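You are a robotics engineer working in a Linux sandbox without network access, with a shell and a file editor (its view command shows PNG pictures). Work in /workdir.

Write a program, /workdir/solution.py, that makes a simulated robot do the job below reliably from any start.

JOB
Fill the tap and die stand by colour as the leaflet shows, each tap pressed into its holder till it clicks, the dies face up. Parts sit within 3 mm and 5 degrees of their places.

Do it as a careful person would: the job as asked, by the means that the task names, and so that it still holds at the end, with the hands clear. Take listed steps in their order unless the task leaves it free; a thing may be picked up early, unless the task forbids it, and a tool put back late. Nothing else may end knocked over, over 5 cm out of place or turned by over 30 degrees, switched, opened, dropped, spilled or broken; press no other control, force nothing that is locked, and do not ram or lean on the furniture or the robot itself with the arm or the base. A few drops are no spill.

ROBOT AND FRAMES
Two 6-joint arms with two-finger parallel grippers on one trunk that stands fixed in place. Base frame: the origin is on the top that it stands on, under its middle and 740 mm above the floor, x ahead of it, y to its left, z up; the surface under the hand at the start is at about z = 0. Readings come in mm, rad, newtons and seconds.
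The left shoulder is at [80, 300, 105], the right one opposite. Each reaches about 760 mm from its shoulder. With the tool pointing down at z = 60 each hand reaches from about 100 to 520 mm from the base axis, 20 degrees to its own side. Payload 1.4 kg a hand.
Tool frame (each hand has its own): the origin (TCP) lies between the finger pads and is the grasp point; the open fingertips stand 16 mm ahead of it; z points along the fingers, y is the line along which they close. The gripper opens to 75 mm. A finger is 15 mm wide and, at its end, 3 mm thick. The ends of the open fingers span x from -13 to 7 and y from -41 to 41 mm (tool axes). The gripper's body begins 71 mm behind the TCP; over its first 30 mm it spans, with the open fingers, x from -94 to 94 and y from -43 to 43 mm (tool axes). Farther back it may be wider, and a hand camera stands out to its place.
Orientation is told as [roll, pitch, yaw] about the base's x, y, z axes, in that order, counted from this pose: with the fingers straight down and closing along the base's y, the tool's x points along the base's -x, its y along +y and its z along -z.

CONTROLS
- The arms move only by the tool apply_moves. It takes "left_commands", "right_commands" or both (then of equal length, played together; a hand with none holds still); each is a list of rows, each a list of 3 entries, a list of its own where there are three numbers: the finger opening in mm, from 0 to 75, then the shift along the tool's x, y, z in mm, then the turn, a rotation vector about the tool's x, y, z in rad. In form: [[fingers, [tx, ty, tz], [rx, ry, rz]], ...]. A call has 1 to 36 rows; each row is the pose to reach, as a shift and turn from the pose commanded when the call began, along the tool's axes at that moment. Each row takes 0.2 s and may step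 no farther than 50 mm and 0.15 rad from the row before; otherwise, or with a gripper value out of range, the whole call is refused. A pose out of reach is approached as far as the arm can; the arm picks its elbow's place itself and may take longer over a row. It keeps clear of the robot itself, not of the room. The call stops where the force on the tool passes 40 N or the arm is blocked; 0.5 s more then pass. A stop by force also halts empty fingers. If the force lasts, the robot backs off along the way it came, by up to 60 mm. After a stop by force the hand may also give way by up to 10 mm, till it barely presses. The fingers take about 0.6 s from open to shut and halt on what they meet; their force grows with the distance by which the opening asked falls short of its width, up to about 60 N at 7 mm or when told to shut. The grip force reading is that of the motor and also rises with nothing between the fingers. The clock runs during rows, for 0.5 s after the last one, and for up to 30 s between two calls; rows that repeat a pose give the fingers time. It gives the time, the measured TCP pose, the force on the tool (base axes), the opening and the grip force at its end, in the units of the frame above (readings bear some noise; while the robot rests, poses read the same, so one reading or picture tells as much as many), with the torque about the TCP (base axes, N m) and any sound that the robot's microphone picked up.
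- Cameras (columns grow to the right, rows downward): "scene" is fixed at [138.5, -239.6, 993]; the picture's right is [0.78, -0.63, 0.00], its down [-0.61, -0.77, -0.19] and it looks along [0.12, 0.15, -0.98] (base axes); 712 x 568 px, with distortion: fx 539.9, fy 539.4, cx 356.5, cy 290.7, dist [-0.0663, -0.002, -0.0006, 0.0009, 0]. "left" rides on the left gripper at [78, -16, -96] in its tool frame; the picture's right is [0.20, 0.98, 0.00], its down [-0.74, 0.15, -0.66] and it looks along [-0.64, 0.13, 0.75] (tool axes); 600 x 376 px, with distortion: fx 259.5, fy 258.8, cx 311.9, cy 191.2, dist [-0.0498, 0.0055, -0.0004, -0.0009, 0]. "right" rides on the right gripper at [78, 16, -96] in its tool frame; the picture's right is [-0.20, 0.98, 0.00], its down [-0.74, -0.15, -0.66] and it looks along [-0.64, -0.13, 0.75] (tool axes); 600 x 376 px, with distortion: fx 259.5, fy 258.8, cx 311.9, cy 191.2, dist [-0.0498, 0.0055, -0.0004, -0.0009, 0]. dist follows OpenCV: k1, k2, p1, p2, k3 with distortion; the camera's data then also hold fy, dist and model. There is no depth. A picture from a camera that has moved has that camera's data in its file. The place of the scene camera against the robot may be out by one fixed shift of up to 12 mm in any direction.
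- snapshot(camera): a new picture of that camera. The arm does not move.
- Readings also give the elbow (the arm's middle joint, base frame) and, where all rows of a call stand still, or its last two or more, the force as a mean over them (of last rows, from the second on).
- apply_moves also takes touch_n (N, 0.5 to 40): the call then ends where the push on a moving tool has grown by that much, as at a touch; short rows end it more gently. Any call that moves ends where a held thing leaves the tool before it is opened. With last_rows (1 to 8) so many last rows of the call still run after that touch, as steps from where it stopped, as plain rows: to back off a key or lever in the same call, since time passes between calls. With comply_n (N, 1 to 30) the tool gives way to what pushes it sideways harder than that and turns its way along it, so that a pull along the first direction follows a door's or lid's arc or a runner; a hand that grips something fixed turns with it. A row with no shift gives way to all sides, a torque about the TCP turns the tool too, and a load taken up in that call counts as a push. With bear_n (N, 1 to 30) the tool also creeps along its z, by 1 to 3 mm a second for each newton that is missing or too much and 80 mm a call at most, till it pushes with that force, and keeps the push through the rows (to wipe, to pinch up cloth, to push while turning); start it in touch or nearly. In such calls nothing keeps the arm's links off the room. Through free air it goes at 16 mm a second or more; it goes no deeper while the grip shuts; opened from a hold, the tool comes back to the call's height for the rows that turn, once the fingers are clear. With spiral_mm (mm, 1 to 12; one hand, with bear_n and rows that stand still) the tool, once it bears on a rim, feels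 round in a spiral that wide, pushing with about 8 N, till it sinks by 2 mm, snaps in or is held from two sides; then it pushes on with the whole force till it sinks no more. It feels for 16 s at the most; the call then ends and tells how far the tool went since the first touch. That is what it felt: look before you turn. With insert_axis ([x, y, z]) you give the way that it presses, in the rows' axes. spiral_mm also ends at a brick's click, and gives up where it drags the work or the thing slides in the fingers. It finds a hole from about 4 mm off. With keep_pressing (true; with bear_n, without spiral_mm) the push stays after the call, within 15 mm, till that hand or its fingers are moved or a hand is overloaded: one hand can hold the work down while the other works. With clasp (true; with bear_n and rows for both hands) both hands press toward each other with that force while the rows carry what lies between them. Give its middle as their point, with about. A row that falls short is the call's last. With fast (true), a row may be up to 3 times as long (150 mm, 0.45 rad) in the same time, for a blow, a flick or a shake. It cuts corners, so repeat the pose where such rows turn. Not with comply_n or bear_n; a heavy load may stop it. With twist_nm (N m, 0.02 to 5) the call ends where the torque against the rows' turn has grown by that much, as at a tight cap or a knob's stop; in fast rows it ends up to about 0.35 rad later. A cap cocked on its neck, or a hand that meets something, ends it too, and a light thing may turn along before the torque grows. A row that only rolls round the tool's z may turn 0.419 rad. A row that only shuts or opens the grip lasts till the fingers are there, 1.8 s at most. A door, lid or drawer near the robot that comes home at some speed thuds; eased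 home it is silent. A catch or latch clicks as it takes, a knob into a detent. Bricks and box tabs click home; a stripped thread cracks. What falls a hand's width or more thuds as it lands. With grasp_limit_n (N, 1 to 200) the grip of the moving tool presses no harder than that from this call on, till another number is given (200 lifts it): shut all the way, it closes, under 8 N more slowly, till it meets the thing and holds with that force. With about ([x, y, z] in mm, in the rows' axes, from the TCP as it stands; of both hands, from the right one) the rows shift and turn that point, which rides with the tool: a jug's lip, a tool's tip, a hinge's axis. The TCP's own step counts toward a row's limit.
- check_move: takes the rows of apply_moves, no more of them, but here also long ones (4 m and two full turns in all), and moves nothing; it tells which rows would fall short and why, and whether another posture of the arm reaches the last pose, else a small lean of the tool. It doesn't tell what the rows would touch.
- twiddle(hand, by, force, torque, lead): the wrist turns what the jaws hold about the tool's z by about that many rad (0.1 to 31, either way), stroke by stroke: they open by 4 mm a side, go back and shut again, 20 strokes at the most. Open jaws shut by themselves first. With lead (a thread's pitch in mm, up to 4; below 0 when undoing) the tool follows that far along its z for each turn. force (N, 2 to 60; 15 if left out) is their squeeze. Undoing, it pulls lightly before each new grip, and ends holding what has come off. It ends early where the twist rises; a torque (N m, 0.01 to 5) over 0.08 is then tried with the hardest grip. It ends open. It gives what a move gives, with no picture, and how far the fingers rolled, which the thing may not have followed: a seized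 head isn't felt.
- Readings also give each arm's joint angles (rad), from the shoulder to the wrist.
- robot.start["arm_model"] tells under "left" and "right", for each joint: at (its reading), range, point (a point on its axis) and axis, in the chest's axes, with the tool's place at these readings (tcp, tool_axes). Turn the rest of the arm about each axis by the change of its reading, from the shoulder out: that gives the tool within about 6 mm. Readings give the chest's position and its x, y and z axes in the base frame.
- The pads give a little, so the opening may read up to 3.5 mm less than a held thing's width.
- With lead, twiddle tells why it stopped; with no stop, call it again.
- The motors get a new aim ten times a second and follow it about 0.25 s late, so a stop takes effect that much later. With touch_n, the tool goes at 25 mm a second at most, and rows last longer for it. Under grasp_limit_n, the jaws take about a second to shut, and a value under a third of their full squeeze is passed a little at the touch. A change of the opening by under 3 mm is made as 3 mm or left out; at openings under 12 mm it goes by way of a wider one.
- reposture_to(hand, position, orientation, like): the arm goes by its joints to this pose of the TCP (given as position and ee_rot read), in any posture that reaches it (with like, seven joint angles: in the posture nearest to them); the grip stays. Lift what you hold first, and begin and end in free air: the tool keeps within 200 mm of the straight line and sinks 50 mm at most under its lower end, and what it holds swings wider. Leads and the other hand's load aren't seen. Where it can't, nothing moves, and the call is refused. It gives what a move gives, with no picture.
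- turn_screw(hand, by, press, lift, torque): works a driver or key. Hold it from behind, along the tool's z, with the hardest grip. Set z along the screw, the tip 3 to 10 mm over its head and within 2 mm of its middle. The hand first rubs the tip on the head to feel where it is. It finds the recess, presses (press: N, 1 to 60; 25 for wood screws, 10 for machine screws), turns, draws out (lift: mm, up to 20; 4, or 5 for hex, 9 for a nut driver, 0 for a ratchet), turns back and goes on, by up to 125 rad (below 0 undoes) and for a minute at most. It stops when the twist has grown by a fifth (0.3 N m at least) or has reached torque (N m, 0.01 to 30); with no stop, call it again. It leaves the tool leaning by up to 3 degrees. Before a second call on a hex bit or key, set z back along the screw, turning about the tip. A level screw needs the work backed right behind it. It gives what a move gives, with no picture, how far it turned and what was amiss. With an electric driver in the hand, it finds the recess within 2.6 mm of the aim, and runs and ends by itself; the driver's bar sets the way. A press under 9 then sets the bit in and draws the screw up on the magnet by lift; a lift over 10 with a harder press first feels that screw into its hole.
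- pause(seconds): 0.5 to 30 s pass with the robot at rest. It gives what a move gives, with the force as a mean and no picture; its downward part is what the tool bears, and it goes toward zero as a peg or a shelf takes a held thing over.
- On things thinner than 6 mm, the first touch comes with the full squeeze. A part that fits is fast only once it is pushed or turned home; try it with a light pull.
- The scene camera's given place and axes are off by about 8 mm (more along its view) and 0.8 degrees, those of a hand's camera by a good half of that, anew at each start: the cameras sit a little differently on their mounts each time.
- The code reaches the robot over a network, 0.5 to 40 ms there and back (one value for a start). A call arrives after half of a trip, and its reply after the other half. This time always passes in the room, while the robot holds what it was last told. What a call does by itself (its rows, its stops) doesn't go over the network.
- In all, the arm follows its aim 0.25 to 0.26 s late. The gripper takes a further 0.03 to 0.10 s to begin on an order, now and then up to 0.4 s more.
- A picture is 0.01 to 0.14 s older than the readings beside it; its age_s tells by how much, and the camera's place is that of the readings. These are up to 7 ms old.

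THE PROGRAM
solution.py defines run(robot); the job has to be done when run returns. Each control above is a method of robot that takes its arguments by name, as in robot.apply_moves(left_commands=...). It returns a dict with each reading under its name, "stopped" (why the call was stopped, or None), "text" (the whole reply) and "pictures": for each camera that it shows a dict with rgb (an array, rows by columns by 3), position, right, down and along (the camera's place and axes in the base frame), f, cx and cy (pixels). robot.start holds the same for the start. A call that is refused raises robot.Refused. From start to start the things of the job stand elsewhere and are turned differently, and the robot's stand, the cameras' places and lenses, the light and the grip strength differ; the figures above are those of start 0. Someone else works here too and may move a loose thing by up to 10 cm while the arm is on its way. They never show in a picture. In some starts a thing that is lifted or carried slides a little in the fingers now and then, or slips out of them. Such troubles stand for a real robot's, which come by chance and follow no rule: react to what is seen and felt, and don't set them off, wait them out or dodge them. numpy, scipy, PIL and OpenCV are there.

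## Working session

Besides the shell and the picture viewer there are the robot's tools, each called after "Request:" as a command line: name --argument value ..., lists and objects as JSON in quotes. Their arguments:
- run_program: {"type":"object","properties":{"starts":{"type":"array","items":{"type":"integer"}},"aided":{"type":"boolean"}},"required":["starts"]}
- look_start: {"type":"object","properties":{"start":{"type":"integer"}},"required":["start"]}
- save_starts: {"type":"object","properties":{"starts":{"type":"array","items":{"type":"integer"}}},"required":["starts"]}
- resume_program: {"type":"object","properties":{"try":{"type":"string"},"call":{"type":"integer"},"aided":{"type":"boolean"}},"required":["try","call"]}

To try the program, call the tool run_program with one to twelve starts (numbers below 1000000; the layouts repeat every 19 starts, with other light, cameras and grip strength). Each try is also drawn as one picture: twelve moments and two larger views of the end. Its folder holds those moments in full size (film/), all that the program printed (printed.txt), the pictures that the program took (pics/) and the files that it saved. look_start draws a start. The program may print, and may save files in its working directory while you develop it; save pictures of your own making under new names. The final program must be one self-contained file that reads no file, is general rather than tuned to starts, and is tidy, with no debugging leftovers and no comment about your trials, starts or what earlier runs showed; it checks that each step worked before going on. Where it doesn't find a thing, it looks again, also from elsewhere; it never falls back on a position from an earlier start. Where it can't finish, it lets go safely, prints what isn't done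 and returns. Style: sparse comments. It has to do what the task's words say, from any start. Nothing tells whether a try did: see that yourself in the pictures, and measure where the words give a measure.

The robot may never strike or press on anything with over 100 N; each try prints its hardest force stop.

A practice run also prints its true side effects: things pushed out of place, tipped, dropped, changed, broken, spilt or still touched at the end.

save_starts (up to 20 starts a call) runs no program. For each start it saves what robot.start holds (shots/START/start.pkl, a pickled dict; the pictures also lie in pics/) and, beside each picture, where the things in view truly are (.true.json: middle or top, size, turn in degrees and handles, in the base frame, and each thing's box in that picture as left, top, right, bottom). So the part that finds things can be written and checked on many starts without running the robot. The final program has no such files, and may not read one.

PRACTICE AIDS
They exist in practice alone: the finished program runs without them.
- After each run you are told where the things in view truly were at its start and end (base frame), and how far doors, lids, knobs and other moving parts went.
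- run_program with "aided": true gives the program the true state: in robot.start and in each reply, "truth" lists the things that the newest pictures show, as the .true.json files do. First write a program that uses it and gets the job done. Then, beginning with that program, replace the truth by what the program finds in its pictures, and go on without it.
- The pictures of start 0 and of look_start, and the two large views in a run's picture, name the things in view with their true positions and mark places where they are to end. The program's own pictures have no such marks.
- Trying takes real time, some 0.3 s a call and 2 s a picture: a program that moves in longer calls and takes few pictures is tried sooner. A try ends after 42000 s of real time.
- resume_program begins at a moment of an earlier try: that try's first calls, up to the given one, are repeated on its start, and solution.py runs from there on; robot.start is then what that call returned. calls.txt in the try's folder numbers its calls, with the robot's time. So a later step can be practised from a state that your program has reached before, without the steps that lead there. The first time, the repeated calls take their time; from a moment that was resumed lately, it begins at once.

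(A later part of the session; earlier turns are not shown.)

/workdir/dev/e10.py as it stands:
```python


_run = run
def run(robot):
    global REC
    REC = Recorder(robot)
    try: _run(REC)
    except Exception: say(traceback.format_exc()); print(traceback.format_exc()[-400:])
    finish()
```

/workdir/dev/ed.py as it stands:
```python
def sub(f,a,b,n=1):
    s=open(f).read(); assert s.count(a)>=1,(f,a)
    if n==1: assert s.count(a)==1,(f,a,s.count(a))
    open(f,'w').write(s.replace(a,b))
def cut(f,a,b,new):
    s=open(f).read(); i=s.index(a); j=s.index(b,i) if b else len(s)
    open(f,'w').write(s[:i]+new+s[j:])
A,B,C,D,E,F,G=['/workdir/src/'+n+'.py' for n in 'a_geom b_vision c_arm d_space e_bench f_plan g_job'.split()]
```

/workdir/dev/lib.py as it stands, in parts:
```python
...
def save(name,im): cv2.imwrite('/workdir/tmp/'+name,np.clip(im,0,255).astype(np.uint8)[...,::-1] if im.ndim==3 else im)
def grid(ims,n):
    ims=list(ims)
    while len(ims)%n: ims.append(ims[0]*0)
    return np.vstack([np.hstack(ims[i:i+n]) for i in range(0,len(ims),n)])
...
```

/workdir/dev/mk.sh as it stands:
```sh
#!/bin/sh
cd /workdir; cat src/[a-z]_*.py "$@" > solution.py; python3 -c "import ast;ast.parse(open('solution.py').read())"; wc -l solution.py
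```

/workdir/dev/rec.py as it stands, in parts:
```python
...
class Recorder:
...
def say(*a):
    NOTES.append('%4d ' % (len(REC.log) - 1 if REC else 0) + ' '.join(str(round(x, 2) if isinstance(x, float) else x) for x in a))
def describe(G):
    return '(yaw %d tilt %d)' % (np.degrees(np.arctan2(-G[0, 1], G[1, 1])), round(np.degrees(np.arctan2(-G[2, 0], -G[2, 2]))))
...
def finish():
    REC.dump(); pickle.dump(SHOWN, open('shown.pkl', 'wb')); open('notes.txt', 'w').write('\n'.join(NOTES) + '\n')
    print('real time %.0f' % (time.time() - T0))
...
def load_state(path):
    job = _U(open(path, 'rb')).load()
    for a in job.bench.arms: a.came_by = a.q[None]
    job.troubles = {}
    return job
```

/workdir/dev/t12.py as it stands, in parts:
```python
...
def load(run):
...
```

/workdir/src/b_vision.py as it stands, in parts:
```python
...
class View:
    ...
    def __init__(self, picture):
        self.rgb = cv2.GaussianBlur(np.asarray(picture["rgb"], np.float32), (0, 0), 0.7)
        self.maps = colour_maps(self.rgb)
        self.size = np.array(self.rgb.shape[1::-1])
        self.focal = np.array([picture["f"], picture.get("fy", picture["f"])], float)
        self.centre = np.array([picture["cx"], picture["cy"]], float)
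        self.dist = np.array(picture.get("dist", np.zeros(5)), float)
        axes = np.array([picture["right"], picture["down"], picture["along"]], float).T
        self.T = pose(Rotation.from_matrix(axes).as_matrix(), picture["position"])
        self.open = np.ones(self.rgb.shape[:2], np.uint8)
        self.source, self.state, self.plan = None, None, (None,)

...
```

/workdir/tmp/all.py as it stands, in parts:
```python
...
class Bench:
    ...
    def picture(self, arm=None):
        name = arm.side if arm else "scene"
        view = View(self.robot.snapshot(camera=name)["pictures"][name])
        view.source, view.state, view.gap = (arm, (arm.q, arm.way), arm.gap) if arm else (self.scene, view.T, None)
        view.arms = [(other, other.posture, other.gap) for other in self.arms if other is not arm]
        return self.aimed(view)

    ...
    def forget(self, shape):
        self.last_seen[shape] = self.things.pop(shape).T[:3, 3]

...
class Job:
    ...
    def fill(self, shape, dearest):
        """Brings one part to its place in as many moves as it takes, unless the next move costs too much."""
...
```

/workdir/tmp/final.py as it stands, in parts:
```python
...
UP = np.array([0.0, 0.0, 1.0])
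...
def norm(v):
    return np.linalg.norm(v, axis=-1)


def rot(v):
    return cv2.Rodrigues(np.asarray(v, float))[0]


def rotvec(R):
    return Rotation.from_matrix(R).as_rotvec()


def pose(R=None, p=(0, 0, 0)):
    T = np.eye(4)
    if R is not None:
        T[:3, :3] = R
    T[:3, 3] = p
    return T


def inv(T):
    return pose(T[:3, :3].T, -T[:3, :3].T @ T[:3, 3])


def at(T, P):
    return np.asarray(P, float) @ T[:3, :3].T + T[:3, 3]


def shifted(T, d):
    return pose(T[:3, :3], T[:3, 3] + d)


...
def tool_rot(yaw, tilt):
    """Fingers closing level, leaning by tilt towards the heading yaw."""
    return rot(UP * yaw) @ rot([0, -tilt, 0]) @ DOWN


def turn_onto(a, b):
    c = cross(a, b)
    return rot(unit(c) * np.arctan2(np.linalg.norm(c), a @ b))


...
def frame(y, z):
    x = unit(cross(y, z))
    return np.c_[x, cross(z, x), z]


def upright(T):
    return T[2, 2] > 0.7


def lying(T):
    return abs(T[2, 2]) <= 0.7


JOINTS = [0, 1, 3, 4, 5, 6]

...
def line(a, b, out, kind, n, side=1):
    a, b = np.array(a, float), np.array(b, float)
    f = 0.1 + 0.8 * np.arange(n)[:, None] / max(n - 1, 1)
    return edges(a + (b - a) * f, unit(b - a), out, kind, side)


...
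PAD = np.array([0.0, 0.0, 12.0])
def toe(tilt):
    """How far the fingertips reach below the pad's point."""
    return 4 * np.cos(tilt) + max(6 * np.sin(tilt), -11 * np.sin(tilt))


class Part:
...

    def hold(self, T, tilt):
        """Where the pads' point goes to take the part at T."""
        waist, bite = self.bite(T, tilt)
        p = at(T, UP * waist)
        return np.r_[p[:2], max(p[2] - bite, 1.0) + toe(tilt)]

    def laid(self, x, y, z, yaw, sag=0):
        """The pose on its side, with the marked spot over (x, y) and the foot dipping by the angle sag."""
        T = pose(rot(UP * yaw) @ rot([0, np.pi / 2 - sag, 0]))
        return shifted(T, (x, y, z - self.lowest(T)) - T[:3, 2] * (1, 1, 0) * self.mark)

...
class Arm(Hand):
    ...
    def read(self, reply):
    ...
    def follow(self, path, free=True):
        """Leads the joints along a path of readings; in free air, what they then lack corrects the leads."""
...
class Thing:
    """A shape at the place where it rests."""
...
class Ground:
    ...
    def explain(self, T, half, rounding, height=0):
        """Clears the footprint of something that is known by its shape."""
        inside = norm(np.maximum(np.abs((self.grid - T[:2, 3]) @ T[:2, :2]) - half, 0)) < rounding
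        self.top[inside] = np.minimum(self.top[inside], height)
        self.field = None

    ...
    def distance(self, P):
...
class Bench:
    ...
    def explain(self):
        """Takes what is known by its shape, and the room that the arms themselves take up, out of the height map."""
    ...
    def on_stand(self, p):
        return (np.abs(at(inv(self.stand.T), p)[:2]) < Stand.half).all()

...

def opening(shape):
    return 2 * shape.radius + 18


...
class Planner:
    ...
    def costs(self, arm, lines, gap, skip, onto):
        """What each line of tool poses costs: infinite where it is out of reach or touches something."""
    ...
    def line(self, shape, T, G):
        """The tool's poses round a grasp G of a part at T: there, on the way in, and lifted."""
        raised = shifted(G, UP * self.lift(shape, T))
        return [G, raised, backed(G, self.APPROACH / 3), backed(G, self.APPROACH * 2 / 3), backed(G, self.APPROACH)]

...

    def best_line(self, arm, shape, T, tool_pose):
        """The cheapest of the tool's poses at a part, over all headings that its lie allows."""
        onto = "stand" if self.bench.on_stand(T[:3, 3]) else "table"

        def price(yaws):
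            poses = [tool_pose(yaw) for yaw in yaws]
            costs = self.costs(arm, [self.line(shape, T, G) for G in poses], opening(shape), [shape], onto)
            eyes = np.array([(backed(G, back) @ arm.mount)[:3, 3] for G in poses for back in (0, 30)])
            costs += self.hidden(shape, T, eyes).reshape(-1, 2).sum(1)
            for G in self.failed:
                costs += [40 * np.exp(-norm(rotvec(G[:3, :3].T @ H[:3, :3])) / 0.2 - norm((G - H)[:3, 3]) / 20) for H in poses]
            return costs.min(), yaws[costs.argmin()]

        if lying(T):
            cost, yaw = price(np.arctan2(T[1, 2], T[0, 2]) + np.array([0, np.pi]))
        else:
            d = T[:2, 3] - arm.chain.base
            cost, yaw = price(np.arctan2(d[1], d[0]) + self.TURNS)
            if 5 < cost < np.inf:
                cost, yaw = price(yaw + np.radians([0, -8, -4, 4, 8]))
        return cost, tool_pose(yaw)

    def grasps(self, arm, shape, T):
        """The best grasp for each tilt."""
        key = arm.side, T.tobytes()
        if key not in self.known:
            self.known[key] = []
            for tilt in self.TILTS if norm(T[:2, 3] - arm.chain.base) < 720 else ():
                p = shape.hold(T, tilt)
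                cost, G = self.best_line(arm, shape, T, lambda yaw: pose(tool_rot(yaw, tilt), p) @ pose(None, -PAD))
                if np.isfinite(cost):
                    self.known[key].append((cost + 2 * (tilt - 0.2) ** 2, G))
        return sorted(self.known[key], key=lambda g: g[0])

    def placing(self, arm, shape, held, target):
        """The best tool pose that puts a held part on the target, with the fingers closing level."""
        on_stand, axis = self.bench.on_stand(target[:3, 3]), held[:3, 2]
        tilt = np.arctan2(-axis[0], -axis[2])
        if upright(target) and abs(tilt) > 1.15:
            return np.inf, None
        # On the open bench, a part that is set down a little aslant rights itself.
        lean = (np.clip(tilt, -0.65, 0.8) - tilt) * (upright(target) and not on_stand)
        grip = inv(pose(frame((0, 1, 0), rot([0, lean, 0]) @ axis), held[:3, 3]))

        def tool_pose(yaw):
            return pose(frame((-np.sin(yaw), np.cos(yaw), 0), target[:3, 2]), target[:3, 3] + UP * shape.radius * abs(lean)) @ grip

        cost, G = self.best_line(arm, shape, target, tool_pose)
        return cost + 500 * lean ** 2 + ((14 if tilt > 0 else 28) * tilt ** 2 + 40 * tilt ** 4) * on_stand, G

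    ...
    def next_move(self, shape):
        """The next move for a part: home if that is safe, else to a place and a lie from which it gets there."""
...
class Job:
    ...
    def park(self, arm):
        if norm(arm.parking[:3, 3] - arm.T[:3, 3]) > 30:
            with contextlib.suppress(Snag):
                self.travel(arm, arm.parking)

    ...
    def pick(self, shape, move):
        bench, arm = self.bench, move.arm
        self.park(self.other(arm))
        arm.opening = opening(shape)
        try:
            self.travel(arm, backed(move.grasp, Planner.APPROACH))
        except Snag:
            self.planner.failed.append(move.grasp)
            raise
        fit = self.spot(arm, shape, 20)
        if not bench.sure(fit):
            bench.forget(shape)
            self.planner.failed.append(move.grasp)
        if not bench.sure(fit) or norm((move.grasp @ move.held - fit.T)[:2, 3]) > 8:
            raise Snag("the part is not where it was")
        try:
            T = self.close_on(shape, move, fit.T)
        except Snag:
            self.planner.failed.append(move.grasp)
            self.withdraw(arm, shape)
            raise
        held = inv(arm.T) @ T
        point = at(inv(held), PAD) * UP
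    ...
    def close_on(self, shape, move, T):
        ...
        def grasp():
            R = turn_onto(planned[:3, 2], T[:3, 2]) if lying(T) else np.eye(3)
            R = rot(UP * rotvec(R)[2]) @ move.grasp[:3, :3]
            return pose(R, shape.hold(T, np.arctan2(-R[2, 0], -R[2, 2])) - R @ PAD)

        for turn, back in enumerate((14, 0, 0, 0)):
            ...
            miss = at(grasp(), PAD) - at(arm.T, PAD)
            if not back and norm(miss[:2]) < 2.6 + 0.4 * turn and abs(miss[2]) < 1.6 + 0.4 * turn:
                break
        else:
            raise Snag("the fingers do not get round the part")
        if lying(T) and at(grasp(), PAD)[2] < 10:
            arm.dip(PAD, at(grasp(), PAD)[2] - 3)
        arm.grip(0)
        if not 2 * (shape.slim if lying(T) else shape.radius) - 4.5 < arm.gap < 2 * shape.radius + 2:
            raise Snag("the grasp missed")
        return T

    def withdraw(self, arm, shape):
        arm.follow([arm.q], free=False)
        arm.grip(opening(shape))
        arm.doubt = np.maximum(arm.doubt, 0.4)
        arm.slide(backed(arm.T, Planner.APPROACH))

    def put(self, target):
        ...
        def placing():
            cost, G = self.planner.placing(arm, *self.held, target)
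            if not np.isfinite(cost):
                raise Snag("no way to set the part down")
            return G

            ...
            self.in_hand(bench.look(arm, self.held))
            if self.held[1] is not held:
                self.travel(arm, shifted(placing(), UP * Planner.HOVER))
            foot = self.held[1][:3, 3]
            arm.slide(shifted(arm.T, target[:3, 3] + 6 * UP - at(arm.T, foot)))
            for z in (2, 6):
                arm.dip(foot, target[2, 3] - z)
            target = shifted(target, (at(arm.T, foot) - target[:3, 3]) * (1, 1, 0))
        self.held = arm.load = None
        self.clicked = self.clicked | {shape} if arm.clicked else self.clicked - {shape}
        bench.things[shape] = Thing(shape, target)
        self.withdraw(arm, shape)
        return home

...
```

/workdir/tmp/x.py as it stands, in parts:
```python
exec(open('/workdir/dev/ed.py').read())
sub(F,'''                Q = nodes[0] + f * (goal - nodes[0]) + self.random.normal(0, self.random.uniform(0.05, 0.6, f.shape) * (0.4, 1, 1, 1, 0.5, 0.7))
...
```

```bash
cd /workdir && python3 - <<'E'
import cv2,numpy as np
d='runs/027_start402/pics/'
ims=[cv2.imread(d+n+'_right.png')[::-1,::-1] for n in ('268','272','276','278','280','285')]
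cv2.imwrite('tmp/a.png',np.vstack([np.hstack(ims[i:i+2]) for i in (0,2,4)]))
E
sh dev/mk.sh dev/rec.py dev/e10.py
```

```text
2248 solution.py
```

View /workdir/tmp/a.png

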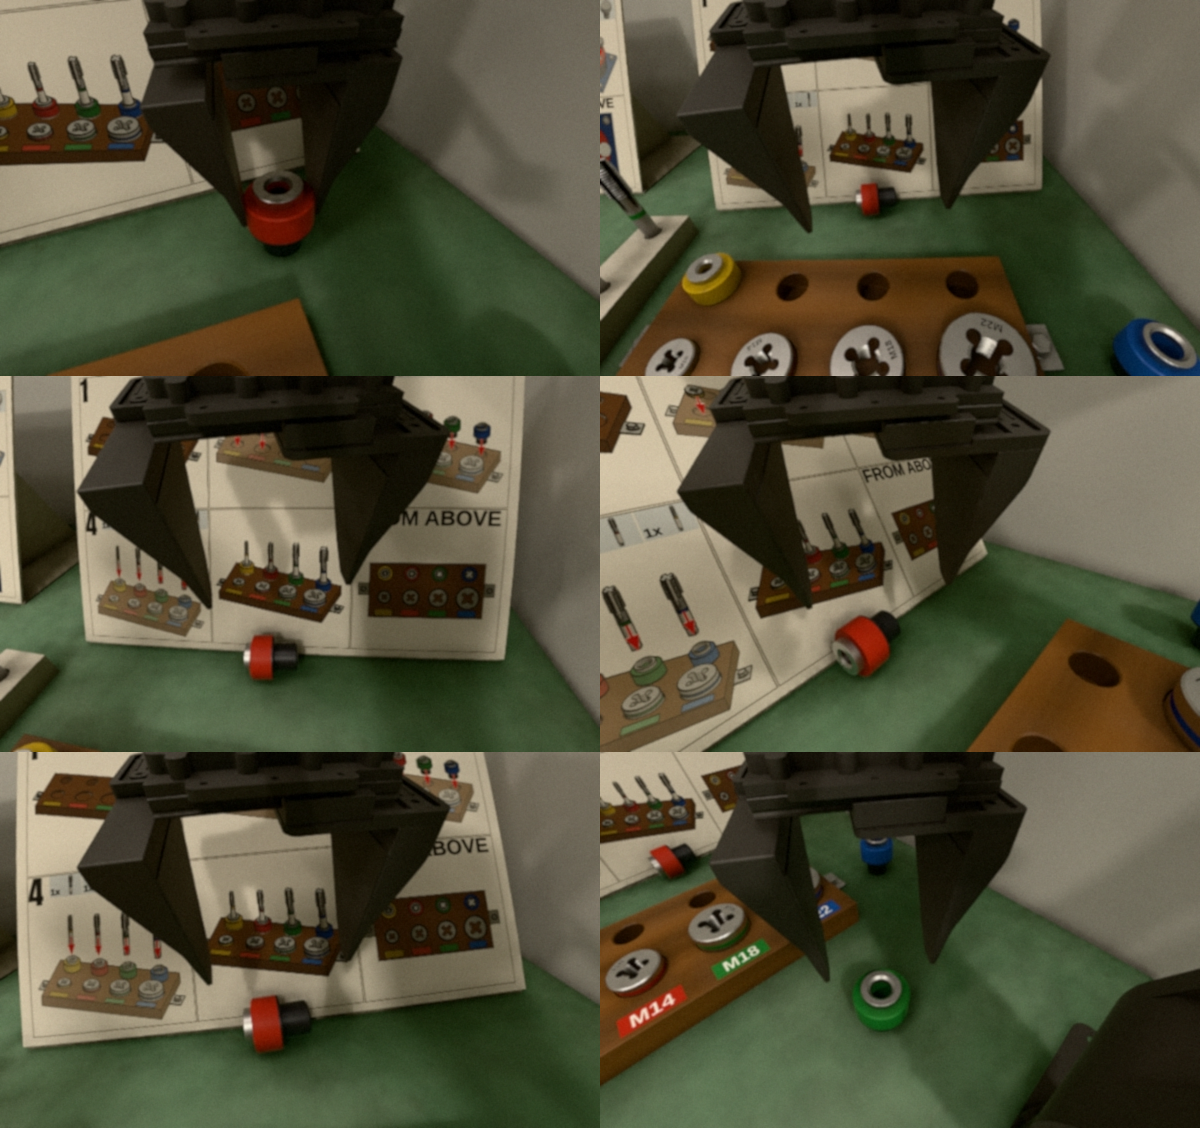

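```bash
cd /workdir && for f in e11 e12 e13 e14 t69; do echo "== $f"; cat dev/$f.py; done; ls runs/019_start258 runs/020_start258 | head -30
```

```text
== e11


def run(robot):
    global REC
    REC = Recorder(robot)
    try: Job(REC).bench.survey()
    except Exception: print(traceback.format_exc()[-300:])
    finish()
== e12


def run(robot):
    global REC
    REC = Recorder(robot)
    try:
        job = load_state(STATE); job.planner.failed = []; b = job.bench
        for s in [b.shapes[i] for i in DROP]:
            move = job.planner.choose(s); say(s.name, move.arm.side, describe(move.grasp), move.cost); arm = move.arm
            job.pick(s, move)
            d = unit((b.home(s)[:3, 3] - arm.T[:3, 3]) * (1, 1, 0))
            arm.slide(shifted(arm.T, d * (25 + 10 * s.colour) + UP * 20))
            b.last_seen[s] = at(arm.T, job.held[1][:3, 3]); job.held = arm.load = None
            arm.grip(60); arm.slide(shifted(arm.T, UP * 30)); truth(s)
        job.park(arm); views = []
        for s in [b.shapes[i] for i in DROP]:
            for arm in b.arms:
                job.park(job.other(arm))
                if job.visit(arm, job.planner.vantages(arm, b.last_seen[s] * (1, 1, 0), (65, 55, 75, 45), (270, 330))):
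                    views.append(b.look(arm))
        for arm in b.arms: job.park(arm)
        views.append(b.picture())
        for s in [b.shapes[i] for i in DROP]: truth(s)
        job.dev_views = views; save_state(job)
    except Exception: say(traceback.format_exc()); print(traceback.format_exc()[-400:])
    finish()
== e13


def run(robot):
    global REC
    REC = Recorder(robot)
    try:
        job = load_state(STATE); job.planner.failed = []; job.clicked = set(); b = job.bench; job.dev_views = None
        for s in [b.shapes[i] for i in DROP]:
            if s not in b.things: job.search(s)
        save_state(job)
        for s in [b.shapes[i] for i in FILL]:
            job.fill(s, np.inf); say('RESULT', s.name, s in job.done)
            if job.held: break
        job.finish()
    except Exception: say(traceback.format_exc()); print(traceback.format_exc()[-400:])
    finish()
== e14


def run(robot):
    arm = Arm(robot, "left"); rnd = np.random.default_rng(1); out = []
    arm.run([arm.chain.ik(arm.lookout(50, 230, 190, 0, 10))])
    arm.opening = 73; arm.run([arm.chain.ik(arm.lookout(55, 230, 190, 0, 10))])
    M = arm.motors; T0 = M.fk(arm.aim)
    while len(out) < 700:
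        T = arm.lookout(rnd.uniform(10, 140), rnd.uniform(110, 300), rnd.uniform(12, 110), rnd.uniform(-120, 120), rnd.uniform(-42, 48))
        q = M.ik(T)
        if M.margin(q) < 0.08: continue
        Q = np.linspace(arm.aim, q, 15)[1:]
        rows = [[73, D[:3, 3].tolist(), rotvec(D[:3, :3]).tolist()] for D in (inv(T0) @ M.fk(x) for x in Q)]
        try: text = robot.check_move(left_commands=rows)["text"]
        except robot.Refused as e: text = "refused " + str(e)
        out.append((Q, text))
    pickle.dump(out, open("checks.pkl", "wb"))
    for Q, t in out[:6]: print(t[:400])
== t69
exec(open('/workdir/dev/lib.py').read())
# path name... : the planner's choice from a saved state, with the tightest spot
job=load_state(sys.argv[1]); b=job.bench; p=job.planner=Planner(b); b.explain()
for nm in sys.argv[2:]:
    s=[s for s in b.shapes if s.name[0]+s.name.split()[1][0]==nm][0]
    if s not in b.things: print(nm,'unknown'); continue
    m=p.next_move(s); T=b.things[s].T
    if not m.arm: print(nm,'no move'); continue
    Q=np.array([m.arm.chain.ik(G) for G in p.line(s,T,m.grasp)])
    print(nm,T[:3,3].round(),m.arm.side,describe(m.grasp),round(m.cost,1),m.target[:3,3].round(),np.array(p.clearance(m.arm,Q,opening(s),None,[s],'table')).round().tolist(),Q[0])
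    C,r=m.arm.balls(Q,opening(s)); ds={o.name:part_distance(C,o,W)-r for o,W in b.others(s)}; ds['ground']=b.ground.distance(C)-r
    if b.rack is not None: ds['rack']=box_distance(C,b.rack,b.RACK_HALF,b.RACK_HEIGHT)-r
    for k,d in ds.items():
        i=np.unravel_index(d.argmin(),d.shape)
        if d[i]<15: print('    ',k,d[i].round(1),'pose',i[0],at(inv(m.arm.chain.fk(Q[i[0]])),C[i]).round(),C[i].round())
runs/019_start258:
calls.txt
film
film.png
log.pkl
notes.txt
pics
printed.txt
shown.pkl
solution.py
state_78.pkl

runs/020_start258:
calls.txt
film
film.png
log.pkl
notes.txt
pics
printed.txt
shown.pkl
solution.py
state_115.pkl
```

Request:
run_program --starts '[402]' --aided true

```text
start 402: the program ran to its end; ended at 607 s after 467 calls; force stops 0; side effects: none; picture: runs/028_start402/film.png
truly, at the start (base frame, mm): yellow tap holder middle [211.0, -413.0, 23.0], turned -51.0 degrees; yellow banded die middle [512.0, 96.0, 6.0], turned -19.0 degrees; red tap holder middle [483.0, -348.0, 23.0], turned 45.0 degrees; red banded die middle [242.0, 71.0, 7.0], turned 180.0 degrees; green tap holder middle [202.0, -289.0, 23.0], turned 158.0 degrees; green banded die middle [366.0, 77.0, 9.0], turned 39.0 degrees; blue tap holder middle [349.0, -415.0, 23.0], turned -140.0 degrees; blue banded die middle [212.0, 182.0, 11.0], turned -172.0 degrees; yellow ringed tap middle [402.0, 6.0, 49.0], turned -90.0 degrees; red ringed tap middle [272.0, 6.0, 54.0], turned -90.0 degrees; green ringed tap middle [467.0, 6.0, 61.0], turned -90.0 degrees; blue ringed tap middle [337.0, 6.0, 64.0], turned -90.0 degrees; knurled nut middle [357.0, 338.0, 86.0], turned -90.0 degrees; pipe guide middle [357.0, 383.0, 77.0], turned -90.0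 degrees; die head cover middle [357.0, 383.0, 71.0], turned -90.0 degrees; chaser middle [381.0, 407.0, 45.0], turned 45.0 degrees
truly, at the end (base frame, mm): yellow tap holder middle [407.0, -100.0, 29.0], turned -57.0 degrees; yellow banded die middle [347.0, -100.0, 27.0], turned -14.0 degrees; red tap holder middle [407.0, -165.0, 29.0], turned 85.0 degrees; red banded die middle [347.0, -165.0, 29.0], turned 130.0 degrees; green tap holder middle [407.0, -232.0, 29.0], turned 164.0 degrees; green banded die middle [347.0, -232.0, 31.0], turned -19.0 degrees; blue tap holder middle [407.0, -304.0, 29.0], turned -170.0 degrees; blue banded die middle [347.0, -304.0, 33.0], turned 80.0 degrees; yellow ringed tap middle [407.0, -100.0, 72.0], turned -90.0 degrees; red ringed tap middle [407.0, -165.0, 77.0], turned -154.0 degrees; green ringed tap middle [407.0, -232.0, 84.0], turned -114.0 degrees; blue ringed tap middle [407.0, -304.0, 87.0], turned -139.0 degrees; knurled nut middle [357.0, 338.0, 86.0], turned -90.0 degrees; pipe guide middle [357.0, 383.0, 77.0], turned -90.0 degrees; die head cover middle [357.0, 383.0, 71.0], turned -90.0 degrees; scrap tray middle [357.0, 211.0, 15.0], turned -90.0 degrees
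All dies, holders and taps are in place.
real time 589
```

```bash
cd /workdir && python3 dev/sum.py 028 200; ls runs/028_start402/*.pkl; grep -n -E "REMARK|SNAG|found" runs/028_start402/notes.txt | cut -c1-200
```

```text
== 028_start402 All dies, holders and taps are in place. | real time 589
42 yd l-47/20 c6.9 m5 l1  ; 84 rd r78/10 c3.7 m3 l1  ; 119 gd r109/10 c8.2 m3 l1  ; 145 bd r74/32 c7.9 m0 l0  ; 162 bd r73/0 c2.3 m3 l1  ; 188 yh r24/0 c4.1 m3 l1  ; 215 rh r7/20 c4.7 m2 l1  230 SLID 0.78 40 [-0.5 -0.3 0.2] [ 3.2 -8.5 -1. ]; 245 gh r-29/0 c2.5 m3 l1  ; 272 bh r27/0 c2.4 m3 l1  ; 301 yt r32/20 c3.6 m3 l1 18.8c ; 337 rt r81/10 c3.2 m4 l1 23.2c ; 384 gt r39/27 c5.7 m3 l1 27.6c ; 429 bt r50/20 c2.7 m2 l1 18.8c 
runs/028_start402/log.pkl
runs/028_start402/shown.pkl
runs/028_start402/state_119.pkl
runs/028_start402/state_145.pkl
runs/028_start402/state_186.pkl
runs/028_start402/state_215.pkl
runs/028_start402/state_243.pkl
runs/028_start402/state_272.pkl
runs/028_start402/state_301.pkl
runs/028_start402/state_337.pkl
runs/028_start402/state_384.pkl
runs/028_start402/state_42.pkl
runs/028_start402/state_429.pkl
runs/028_start402/state_84.pkl
322: 331 REMARK None ['heard: snap']
381: 378 REMARK None ['heard: snap']
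434: 423 REMARK None ['heard: snap']
470: 456 REMARK None ['heard: snap']
```

```bash
cd /workdir && export OMP_NUM_THREADS=1 OPENBLAS_NUM_THREADS=1 && rm -rf tmp/src_v6 && cp -r src tmp/src_v6 && cp tmp/final.py tmp/final_v6.py && python3 - <<'E'
exec(open('dev/ed.py').read())
sub(A,'''JOINTS = [0, 1, 3, 4, 5, 6]''','''def endwise(held):
    """Whether the fingers close along a part's axis, given its pose in the tool's frame."""
    return abs(held[1, 2]) > 0.7


JOINTS = [0, 1, 3, 4, 5, 6]''')
cut(B,'    def hold(self, T, tilt):','    def laid(','''    def grasp(self, T, R):
        """The tool's pose, turned by R, that takes the part at T."""
        tilt = np.arctan2(-R[2, 0], -R[2, 2])
        waist, bite = self.bite(T, tilt)
        p = at(T, UP * (self.height / 2 if endwise(R.T @ T[:3, :3]) else waist))
        return pose(R, np.r_[p[:2], max(p[2] - bite, 1.0) + toe(tilt)] - R @ PAD)

    def span(self, held):
        """The widest that the part is between the fingers."""
        return self.height if endwise(held) else 2 * self.radius

''')
sub(F,'''def opening(shape):
    return 2 * shape.radius + 18
''','''def opening(shape, held):
    return shape.span(held) + 18
''')
sub(F,'''    def best_line(self, arm, shape, T, tool_pose):''','''    def best_line(self, arm, shape, T, tool_pose):''')
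sub(F,'''            costs = self.costs(arm, [self.line(shape, T, G) for G in poses], opening(shape), [shape], onto)''','''            costs = self.costs(arm, [self.line(shape, T, G) for G in poses], opening(shape, inv(poses[0]) @ T), [shape], onto)''')
cut(F,'''        """The best grasp for each tilt."""''','''    def placing(''','''        """The best grasp for each tilt; a holder that lies close to something is also taken by its ends."""
        key = arm.side, T.tobytes()
        if key not in self.known:
            found = self.known[key] = []
            for turn in (0, np.pi / 2) if norm(T[:2, 3] - arm.chain.base) < 720 else ():
                if turn and not (isinstance(shape, Holder) and lying(T) and sum(cost < 12 for cost, _ in found) < 6):
                    break
                for tilt in self.TILTS:
                    cost, G = self.best_line(arm, shape, T, lambda yaw: shape.grasp(T, tool_rot(yaw + turn, tilt)))
                    if np.isfinite(cost):
                        found.append((cost + 2 * (tilt - 0.2) ** 2, G))
        return sorted(self.known[key], key=lambda g: g[0])

''')
sub(F,'''        if upright(target) and abs(tilt) > 1.15:
            return np.inf, None''','''        if upright(target) and (abs(tilt) > 1.15 or endwise(held)):
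            return np.inf, None''')
sub(F,'''        grip = inv(pose(frame((0, 1, 0), rot([0, lean, 0]) @ axis), held[:3, 3]))''','''        level = tool_rot(0, 0.2)[0] if endwise(held) else (0, 1, 0)
        grip = inv(pose(frame(level, rot([0, lean, 0]) @ axis), held[:3, 3]))''')
sub(G,'''        arm.opening = opening(shape)
        try:''','''        arm.opening = opening(shape, move.held)
        try:''')
sub(G,'''            self.planner.failed.append(move.grasp)
            self.withdraw(arm, shape)
            raise
        held = inv(arm.T) @ T
        point = at(inv(held), PAD) * UP
        R = turn_onto(held[:3, 2], held[:3, 2] * (1, 0, 1)) @ held[:3, :3]
''','''            self.planner.failed.append(move.grasp)
            self.withdraw(arm, shape, move.held)
            raise
        # The fingers have centred the part and set it square.
        held = inv(arm.T) @ T
        point, free = (UP * shape.height / 2, (0, 1, 0)) if endwise(held) else (at(inv(held), PAD) * UP, (1, 0, 1))
        R = turn_onto(held[:3, 2], held[:3, 2] * free) @ held[:3, :3]
''')
sub(G,'''            R = rot(UP * rotvec(R)[2]) @ move.grasp[:3, :3]
            return pose(R, shape.hold(T, np.arctan2(-R[2, 0], -R[2, 2])) - R @ PAD)
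''','''            return shape.grasp(T, rot(UP * rotvec(R)[2]) @ move.grasp[:3, :3])
''')
sub(G,'''        if not 2 * (shape.slim if lying(T) else shape.radius) - 4.5 < arm.gap < 2 * shape.radius + 2:''','''        if not -4.5 - 2 * (shape.radius - shape.slim) * lying(T) < arm.gap - shape.span(move.held) < 2:''')
sub(G,'''    def withdraw(self, arm, shape):
        arm.follow([arm.q], free=False)
        arm.grip(opening(shape))''','''    def withdraw(self, arm, shape, held):
        arm.follow([arm.q], free=False)
        arm.grip(opening(shape, held))''')
sub(G,'''        self.held = arm.load = None
        self.clicked = self.clicked | {shape} if arm.clicked else self.clicked - {shape}
        bench.things[shape] = Thing(shape, target)
        self.withdraw(arm, shape)''','''        held, self.held, arm.load = self.held[1], None, None
        self.clicked = self.clicked | {shape} if arm.clicked else self.clicked - {shape}
        bench.things[shape] = Thing(shape, target)
        self.withdraw(arm, shape, held)''')
sub(G,'''        with contextlib.suppress(Snag):
            self.withdraw(arm, shape)''','''        with contextlib.suppress(Snag):
            self.withdraw(arm, shape, held)''')
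sub('dev/t69.py','opening(s)','opening(s,m.held)',2)
E
grep -n "opening(\|\.hold(" src/*.py
cat > dev/t76.py <<'E'
exec(open('/workdir/dev/lib.py').read())
job=load_state('runs/028_start402/state_215.pkl'); b=job.bench; p=job.planner=Planner(b); s=b.shapes[5]
T=s.laid(0,0,0,np.radians(88)); T=shifted(T,np.array([526,-229,19])-at(T,UP*23)); b.things[s]=Thing(s,T); b.explain()
for arm in b.arms: print(arm.side,[(round(c,1),describe(G)) for c,G in p.grasps(arm,s,T)])
for i in range(4):
    t=time.time(); m=p.next_move(s)
    if not m.arm: print('none',time.time()-t); break
    print(m.arm.side,describe(m.grasp),round(m.cost,1),endwise(m.held),m.target[:3,3],m.target[:3,2],describe(p.placing(m.arm,s,m.held,m.target)[1]),time.time()-t)
    b.things[s]=Thing(s,m.target)
    if b.on_stand(m.target[:3,3]): break
x=np.arange(490,600,10.); 
for z in (10,20,30,50,80,110): print(z,b.ground.distance(np.c_[x,x*0-229,x*0+z]).round())
E
python3 dev/t76.py
```

```text
src/d_space.py:39:            top = ndimage.grey_closing(ndimage.grey_opening(self.top, 2), 3)
src/f_plan.py:12:def opening(shape, held):
src/f_plan.py:100:            costs = self.costs(arm, [self.line(shape, T, G) for G in poses], opening(shape, inv(poses[0]) @ T), [shape], onto)
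src/g_job.py:224:        arm.opening = opening(shape, move.held)
src/g_job.py:289:        arm.grip(opening(shape, held))
right [(np.float64(4.6), '(yaw -1 tilt 36)'), (np.float64(10.4), '(yaw -1 tilt 40)'), (np.float64(16.4), '(yaw -1 tilt 32)')]
left []
right (yaw -1 tilt 36) 36.1 True [120.    19.02  18.9 ] [0.5  0.87 0.  ] (yaw -29 tilt 11) 21.7908833026886
left (yaw 59 tilt -42) 15.4 False [135. -90.   0.] [0. 0. 1.] (yaw -91 tilt 46) 5.360965013504028
right (yaw 70 tilt 0) 2.6 False [ 397.62 -154.56    6.  ] [0. 0. 1.] (yaw -36 tilt 0) 0.7410323619842529
10 [67. 58. 48. 38. 28. 18.  8. -2. -2. -2. -2.]
20 [67. 58. 48. 38. 28. 18.  8. -2. -2. -2. -2.]
30 [67. 58. 48. 38. 28. 18.  9.  2. -2. -2. -2.]
50 [71. 62. 53. 45. 36. 27. 18.  9.  2. -2. -2.]
80 [81. 74. 65. 56. 47. 38. 29. 20. 12.  2. -2.]
110 [91. 83. 76. 69. 59. 50. 40. 31. 22. 13.  5.]
```

```bash
cd /workdir && cat > dev/e15.py <<'E'


def run(robot):
    global REC
    REC = Recorder(robot)
    try:
        job = load_state('/workdir/runs/028_start402/state_215.pkl'); b = job.bench; s = b.shapes[5]
        for arm in b.arms:
            arm.read(robot.start); arm.aim, arm.doubt = arm.q.copy(), np.ones(6)
        b.forget(s); arm = b.arms[0]; arm.opening = 0; b.last_seen[s] = arm.T[:3, 3]
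        job.fill(s, np.inf); say('RESULT', s.name, s in job.done)
        job.finish()
    except Exception: say(traceback.format_exc()); print(traceback.format_exc()[-400:])
    finish()
E
sh dev/mk.sh dev/rec.py dev/e15.py
```

```text
2266 solution.py
```

Request:
resume_program --try "027_start402" --call 241 --aided true

```text
start 402: the program ran to its end; ended at 892 s after 206 calls; force stops 0; side effects: none; picture: runs/029_start402/film.png
truly, at the start (base frame, mm): yellow tap holder middle [211.0, -413.0, 23.0], turned -51.0 degrees; yellow banded die middle [512.0, 96.0, 6.0], turned -19.0 degrees; red tap holder middle [483.0, -348.0, 23.0], turned 45.0 degrees; red banded die middle [242.0, 71.0, 7.0], turned 180.0 degrees; green tap holder middle [202.0, -289.0, 23.0], turned 158.0 degrees; green banded die middle [366.0, 77.0, 9.0], turned 39.0 degrees; blue tap holder middle [349.0, -415.0, 23.0], turned -140.0 degrees; blue banded die middle [212.0, 182.0, 11.0], turned -172.0 degrees; yellow ringed tap middle [402.0, 6.0, 49.0], turned -90.0 degrees; red ringed tap middle [272.0, 6.0, 54.0], turned -90.0 degrees; green ringed tap middle [467.0, 6.0, 61.0], turned -90.0 degrees; blue ringed tap middle [337.0, 6.0, 64.0], turned -90.0 degrees; knurled nut middle [357.0, 338.0, 86.0], turned -90.0 degrees; pipe guide middle [357.0, 383.0, 77.0], turned -90.0 degrees; die head cover middle [357.0, 383.0, 71.0], turned -90.0 degrees; chaser middle [381.0, 407.0, 45.0], turned 45.0 degrees
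truly, at the end (base frame, mm): yellow tap holder middle [407.0, -100.0, 29.0], turned -116.0 degrees; yellow banded die middle [347.0, -100.0, 27.0], turned -2.0 degrees; red tap holder middle [148.0, 103.0, 19.0], turned -134.0 degrees; red banded die middle [347.0, -165.0, 29.0], turned 130.0 degrees; green tap holder middle [202.0, -289.0, 23.0], turned 158.0 degrees; green banded die middle [347.0, -232.0, 31.0], turned 24.0 degrees; blue tap holder middle [349.0, -415.0, 23.0], turned -140.0 degrees; blue banded die middle [347.0, -304.0, 33.0], turned 67.0 degrees; yellow ringed tap middle [402.0, 6.0, 49.0], turned -90.0 degrees; red ringed tap middle [272.0, 6.0, 54.0], turned -90.0 degrees; green ringed tap middle [467.0, 6.0, 61.0], turned -90.0 degrees; blue ringed tap middle [337.0, 6.0, 64.0], turned -90.0 degrees; knurled nut middle [357.0, 338.0, 86.0], turned -90.0 degrees; pipe guide middle [357.0, 383.0, 77.0], turned -90.0 degrees; die head cover middle [357.0, 383.0, 71.0], turned -90.0 degrees; scrap tray middle [357.0, 211.0, 15.0], turned -90.0 degrees
Not done: red holder (the arm was stopped), green holder, blue holder, yellow tap, red tap, green tap, blue tap
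real time 655
```

```bash
cd /workdir && grep -v pulse runs/029_start402/notes.txt | cut -c1-175 | head -150
```

```text
   2   locate []
   4   locate [(np.float64(0.23), array([ 520., -214.,   19.]), 90)]
  10   locate [(np.float64(0.55), array([ 519., -214.,   19.]), 90)]
  10   found [ 518.9 -214.3   18.9] 90
  10   TRUE red tap holder [526.0, -229.0, 19.0] tilt 90 [-2.0, 40.0]
  10 red holder right (yaw 8 tilt 32) 34.4 [120.   19.   18.9]
  12   spot 0.51 44 [ 0.1 -0.9  1.1]
  14   spot 0.57 50 [ 2.   2.1 -0.3]
  14   at grasp [  9.2   2.4 -14.8]
  16   spot 0.5 43 [1.4 0.9 0.4]
  16   at grasp [ 0.5 -1.1 -1.1]
  17   gap 45.9 53.5
  18   in hand 0.67 35 [0.1 0.4 0.5] [-2.8 -0.3  3.4]
  22   in hand 0.67 36 [ 0.7  0.3 -0.9] [-2.5  0.8 -2.5]
  30 red holder left (yaw 59 tilt -42) 15.5 [135. -90.   0.]
  33   spot 0.59 47 [-4.9 -1.9  0.1]
  35   spot 0.89 71 [0.7 3.3 2.1]
  35   at grasp [-3.7 -5.7 -5. ]
  40   spot 0.82 69 [1.7 4.  3. ]
  40   at grasp [ 1.5  0.8 -0.5]
  41   gap 37.1 54.2
  42   in hand 0.9 36 [ 0.4 -0.2 -0.5] [ 2.4  2.2 -2.7]
  45   SLID 1.0 35 [-4.5  0.9  4.4] [ -8.  -82.9   5.5]
  52 red holder right (yaw 70 tilt 0) 2.6 [ 397.6 -154.4    6. ]
  55   spot 0.84 76 [ 0.1  0.2 -1.1]
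  57   spot 0.66 61 [ 0.6  0.5 -1.8]
  57   at grasp [ -1.6   0.7 -14.2]
  59   spot 0.82 77 [-0.   0.3 -0.9]
  59   at grasp [-2.  -0.1  1.1]
  60   gap 37.2 53.9
  61   in hand 0.84 46 [ 0.1 -0.2 -0.6] [  1.6 -15.1  -0.1]
  63 REMARK stopped in row 6 (right hand): the held thing left the tool; the commanded pose is now the measured one ['stopped in row 6 (right hand): the held thing left the to
  63 SNAG the arm was stopped
  63   TRUE red tap holder [191.0, -56.0, 19.0] tilt 71 [-14.0, 52.0]
  65   locate []
  69   locate [(np.float64(0.56), array([180., -53.,  19.]), 73), (np.float64(-0.03), array([315., 450.,  22.]), 180), (np.float64(-0.12), array([ 554., -196.,   80.]), 90)]
  76   locate []
  78   locate [(np.float64(0.47), array([178., -52.,  19.]), 73), (np.float64(0.01), array([302., 457.,  36.]), 74), (np.float64(-0.09), array([ 397., -159.,   26.]), 159)]
  84   locate [(np.float64(0.54), array([178., -53.,  19.]), 73)]
  84   found [178.3 -52.7  18.6] 73
  84   TRUE red tap holder [191.0, -56.0, 19.0] tilt 71 [-14.0, 52.0]
  84 red holder left (yaw -123 tilt 32) 15.1 [165.  75.   0.]
  87   spot 0.98 82 [-1.   0.9 -1.7]
  89   spot 1.0 82 [-1.1  1.1 -1.2]
  89   at grasp [ -3.8  -5.3 -11.2]
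  91   spot 1.0 61 [-0.8  0.7 -0.3]
  91   at grasp [-0.6 -0.3  0.2]
  92   gap 37.3 53.6
  93   in hand 1.0 42 [-0.  -0.1  0.6] [ 7.3 -3.9  5.8]
  95 REMARK stopped in row 30 (left hand): the held thing left the tool; the commanded pose is now the measured one ['stopped in row 30 (left hand): the held thing left the to
  95 SNAG the arm was stopped
  95   TRUE red tap holder [148.0, 103.0, 19.0] tilt 73 [-13.0, 50.0]
  97   locate []
 101   locate [(np.float64(0.55), array([130., 107.,  19.]), 73), (np.float64(-0.04), array([320., 459.,  26.]), 36), (np.float64(-0.04), array([399., 454.,  19.]), 90)]
 108   locate []
 110   locate [(np.float64(0.53), array([130., 106.,  19.]), 73), (np.float64(-0.02), array([ 329., -146.,   23.]), 0), (np.float64(-0.04), array([399., 454.,  19.]), 90)]
 116   locate []
 118   locate [(np.float64(-0.0), array([123., 111.,  23.]), 0), (np.float64(-0.02), array([ 329., -146.,   23.]), 0), (np.float64(-0.11), array([528., 344.,  83.]), 126)]
 121   locate [(np.float64(0.02), array([ 329., -146.,   23.]), 0), (np.float64(-0.0), array([123., 111.,  23.]), 0), (np.float64(-0.02), array([418., 456.,  24.]), 131)]
 124   locate [(np.float64(-0.02), array([418., 456.,  24.]), 131), (np.float64(-0.05), array([323., 455.,  19.]), 90), (np.float64(-0.05), array([284., 366.,  81.]), 126)]
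 127   locate [(np.float64(-0.05), array([573., 202.,  33.]), 34), (np.float64(-0.07), array([ 405., -214.,   23.]), 113), (np.float64(-0.1), array([ 557., -194.,   82.]), 108
 130   locate [(np.float64(0.36), array([130., 106.,  19.]), 73), (np.float64(-0.05), array([573., 202.,  33.]), 34), (np.float64(-0.07), array([299., 448.,  45.]), 124)]
 133   locate [(np.float64(-0.05), array([ 557., -322.,   50.]), 90), (np.float64(-0.06), array([ 286., -143.,   23.]), 0), (np.float64(-0.07), array([299., 448.,  45.]), 124)
 136   locate [(np.float64(0.0), array([329., 456.,  69.]), 128), (np.float64(-0.03), array([ 286., -143.,   23.]), 0), (np.float64(-0.05), array([531., 464.,  84.]), 124)]
 139   locate [(np.float64(0.01), array([564., 345.,  87.]), 85), (np.float64(0.0), array([329., 456.,  69.]), 128), (np.float64(-0.07), array([ 560., -196.,   67.]), 45)]
 142   locate [(np.float64(-0.02), array([569., 349.,  84.]), 117), (np.float64(-0.04), array([564., 235.,  38.]), 74), (np.float64(-0.07), array([ 560., -196.,   67.]), 45)]
 146   locate [(np.float64(-0.04), array([564., 235.,  38.]), 74), (np.float64(-0.11), array([363., 463.,  38.]), 126)]
 149   locate [(np.float64(-0.02), array([492., 116.,  80.]), 25), (np.float64(-0.02), array([315., 449.,  22.]), 180), (np.float64(-0.09), array([569., 206.,  32.]), 54)]
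 152   locate [(np.float64(-0.02), array([315., 449.,  22.]), 180), (np.float64(-0.1), array([ 396., -218.,   34.]), 144), (np.float64(-0.14), array([568., 201.,  43.]), 28)]
 154   locate [(np.float64(-0.08), array([492., 116.,  80.]), 25), (np.float64(-0.09), array([334., 455.,  19.]), 90), (np.float64(-0.11), array([ 564., -212.,   52.]), 95)]
 158   locate [(np.float64(-0.09), array([334., 455.,  19.]), 90), (np.float64(-0.11), array([577., 217.,  23.]), 0), (np.float64(-0.12), array([524., 251.,  65.]), 18)]
 161   locate [(np.float64(-0.08), array([ 562., -200.,   73.]), 33), (np.float64(-0.12), array([698., 143.,  19.]), 90), (np.float64(-0.13), array([581., 214.,  23.]), 0)]
 164   locate [(np.float64(-0.05), array([701., 142.,  19.]), 90), (np.float64(-0.13), array([581., 214.,  23.]), 0), (np.float64(-0.15), array([537., 455.,  83.]), 126)]
 168   locate [(np.float64(-0.04), array([314., 448.,  22.]), 180), (np.float64(-0.09), array([574., 217.,  31.]), 16)]
 171   locate [(np.float64(-0.04), array([314., 448.,  22.]), 180), (np.float64(-0.09), array([574., 217.,  31.]), 16)]
 173   locate [(np.float64(-0.04), array([314., 448.,  22.]), 180)]
 175   locate []
 178   locate [(np.float64(-0.05), array([339., 467.,  34.]), 166), (np.float64(-0.11), array([353., 329.,  78.]), 72), (np.float64(-0.12), array([278., 299.,  82.]), 108)]
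 180   locate [(np.float64(-0.04), array([574., 202.,  33.]), 33), (np.float64(-0.08), array([440., 463.,  19.]), 90), (np.float64(-0.1), array([ 560., -197.,   77.]), 108)]
 182   locate [(np.float64(-0.04), array([574., 202.,  33.]), 33), (np.float64(-0.1), array([ 560., -197.,   77.]), 108), (np.float64(-0.1), array([464., 165.,  76.]), 36)]
 185   locate [(np.float64(-0.05), array([472., 168.,  85.]), 164), (np.float64(-0.05), array([533., 460.,  74.]), 144), (np.float64(-0.16), array([281., 324.,  84.]), 144)]
 189   locate [(np.float64(0.08), array([416., 459.,  24.]), 128), (np.float64(0.02), array([389., 417.,  37.]), 127), (np.float64(-0.05), array([305., 462.,  19.]), 90)]
 192   locate [(np.float64(0.08), array([416., 459.,  24.]), 128), (np.float64(0.02), array([389., 417.,  37.]), 127), (np.float64(-0.05), array([305., 462.,  19.]), 90)]
 195   locate [(np.float64(0.05), array([393., 450.,  29.]), 23), (np.float64(-0.05), array([362., 336.,  70.]), 0), (np.float64(-0.05), array([491., 150.,  77.]), 30)]
 199   locate [(np.float64(-0.06), array([572., 204.,  34.]), 29), (np.float64(-0.08), array([537., 454.,  63.]), 74), (np.float64(-0.09), array([ 575., -340.,   43.]), 126)]
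 203   locate [(np.float64(-0.04), array([316., 451.,  22.]), 180), (np.float64(-0.09), array([ 397., -215.,   25.]), 161), (np.float64(-0.11), array([ 394., -160.,   25.]), 1
 205   locate [(np.float64(-0.05), array([317., 463.,  19.]), 73), (np.float64(-0.1), array([ 397., -214.,   25.]), 160), (np.float64(-0.16), array([ 405., -149.,   26.]), 144
 206   locate [(np.float64(-0.05), array([317., 463.,  19.]), 73)]
 206 RESULT red holder False
```

```bash
cd /workdir && export OMP_NUM_THREADS=1 && python3 - <<'E'
exec(open('/workdir/dev/lib.py').read())
log=pickle.load(open('runs/029_start402/log.pkl','rb')); ims=[]
for n in list(range(70,77))+list(range(96,109)):
    if log[n][0]=='snapshot':
        k,p=list(log[n][2]['pictures'].items())[0]; print(n,k,np.round(p['position']))
        if k!='scene':
            im=np.ascontiguousarray(np.array(p['rgb'])[::-1,::-1]); cv2.putText(im,'%d %s'%(n,k),(5,20),0,0.7,(255,255,0),2); ims.append(cv2.resize(im,None,fx=0.7,fy=0.7))
save('a.png',grid(ims,3))
E
```

```text
72 right [ 217. -127.  193.]
74 right [127. -83. 198.]
76 right [ 162. -124.  197.]
97 left [118. 172. 235.]
100 right [134. -63. 219.]
101 scene [  56. -131. 1051.]
104 left [ 62. 137. 196.]
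106 left [142. 168. 196.]
108 left [106. 170. 195.]
```

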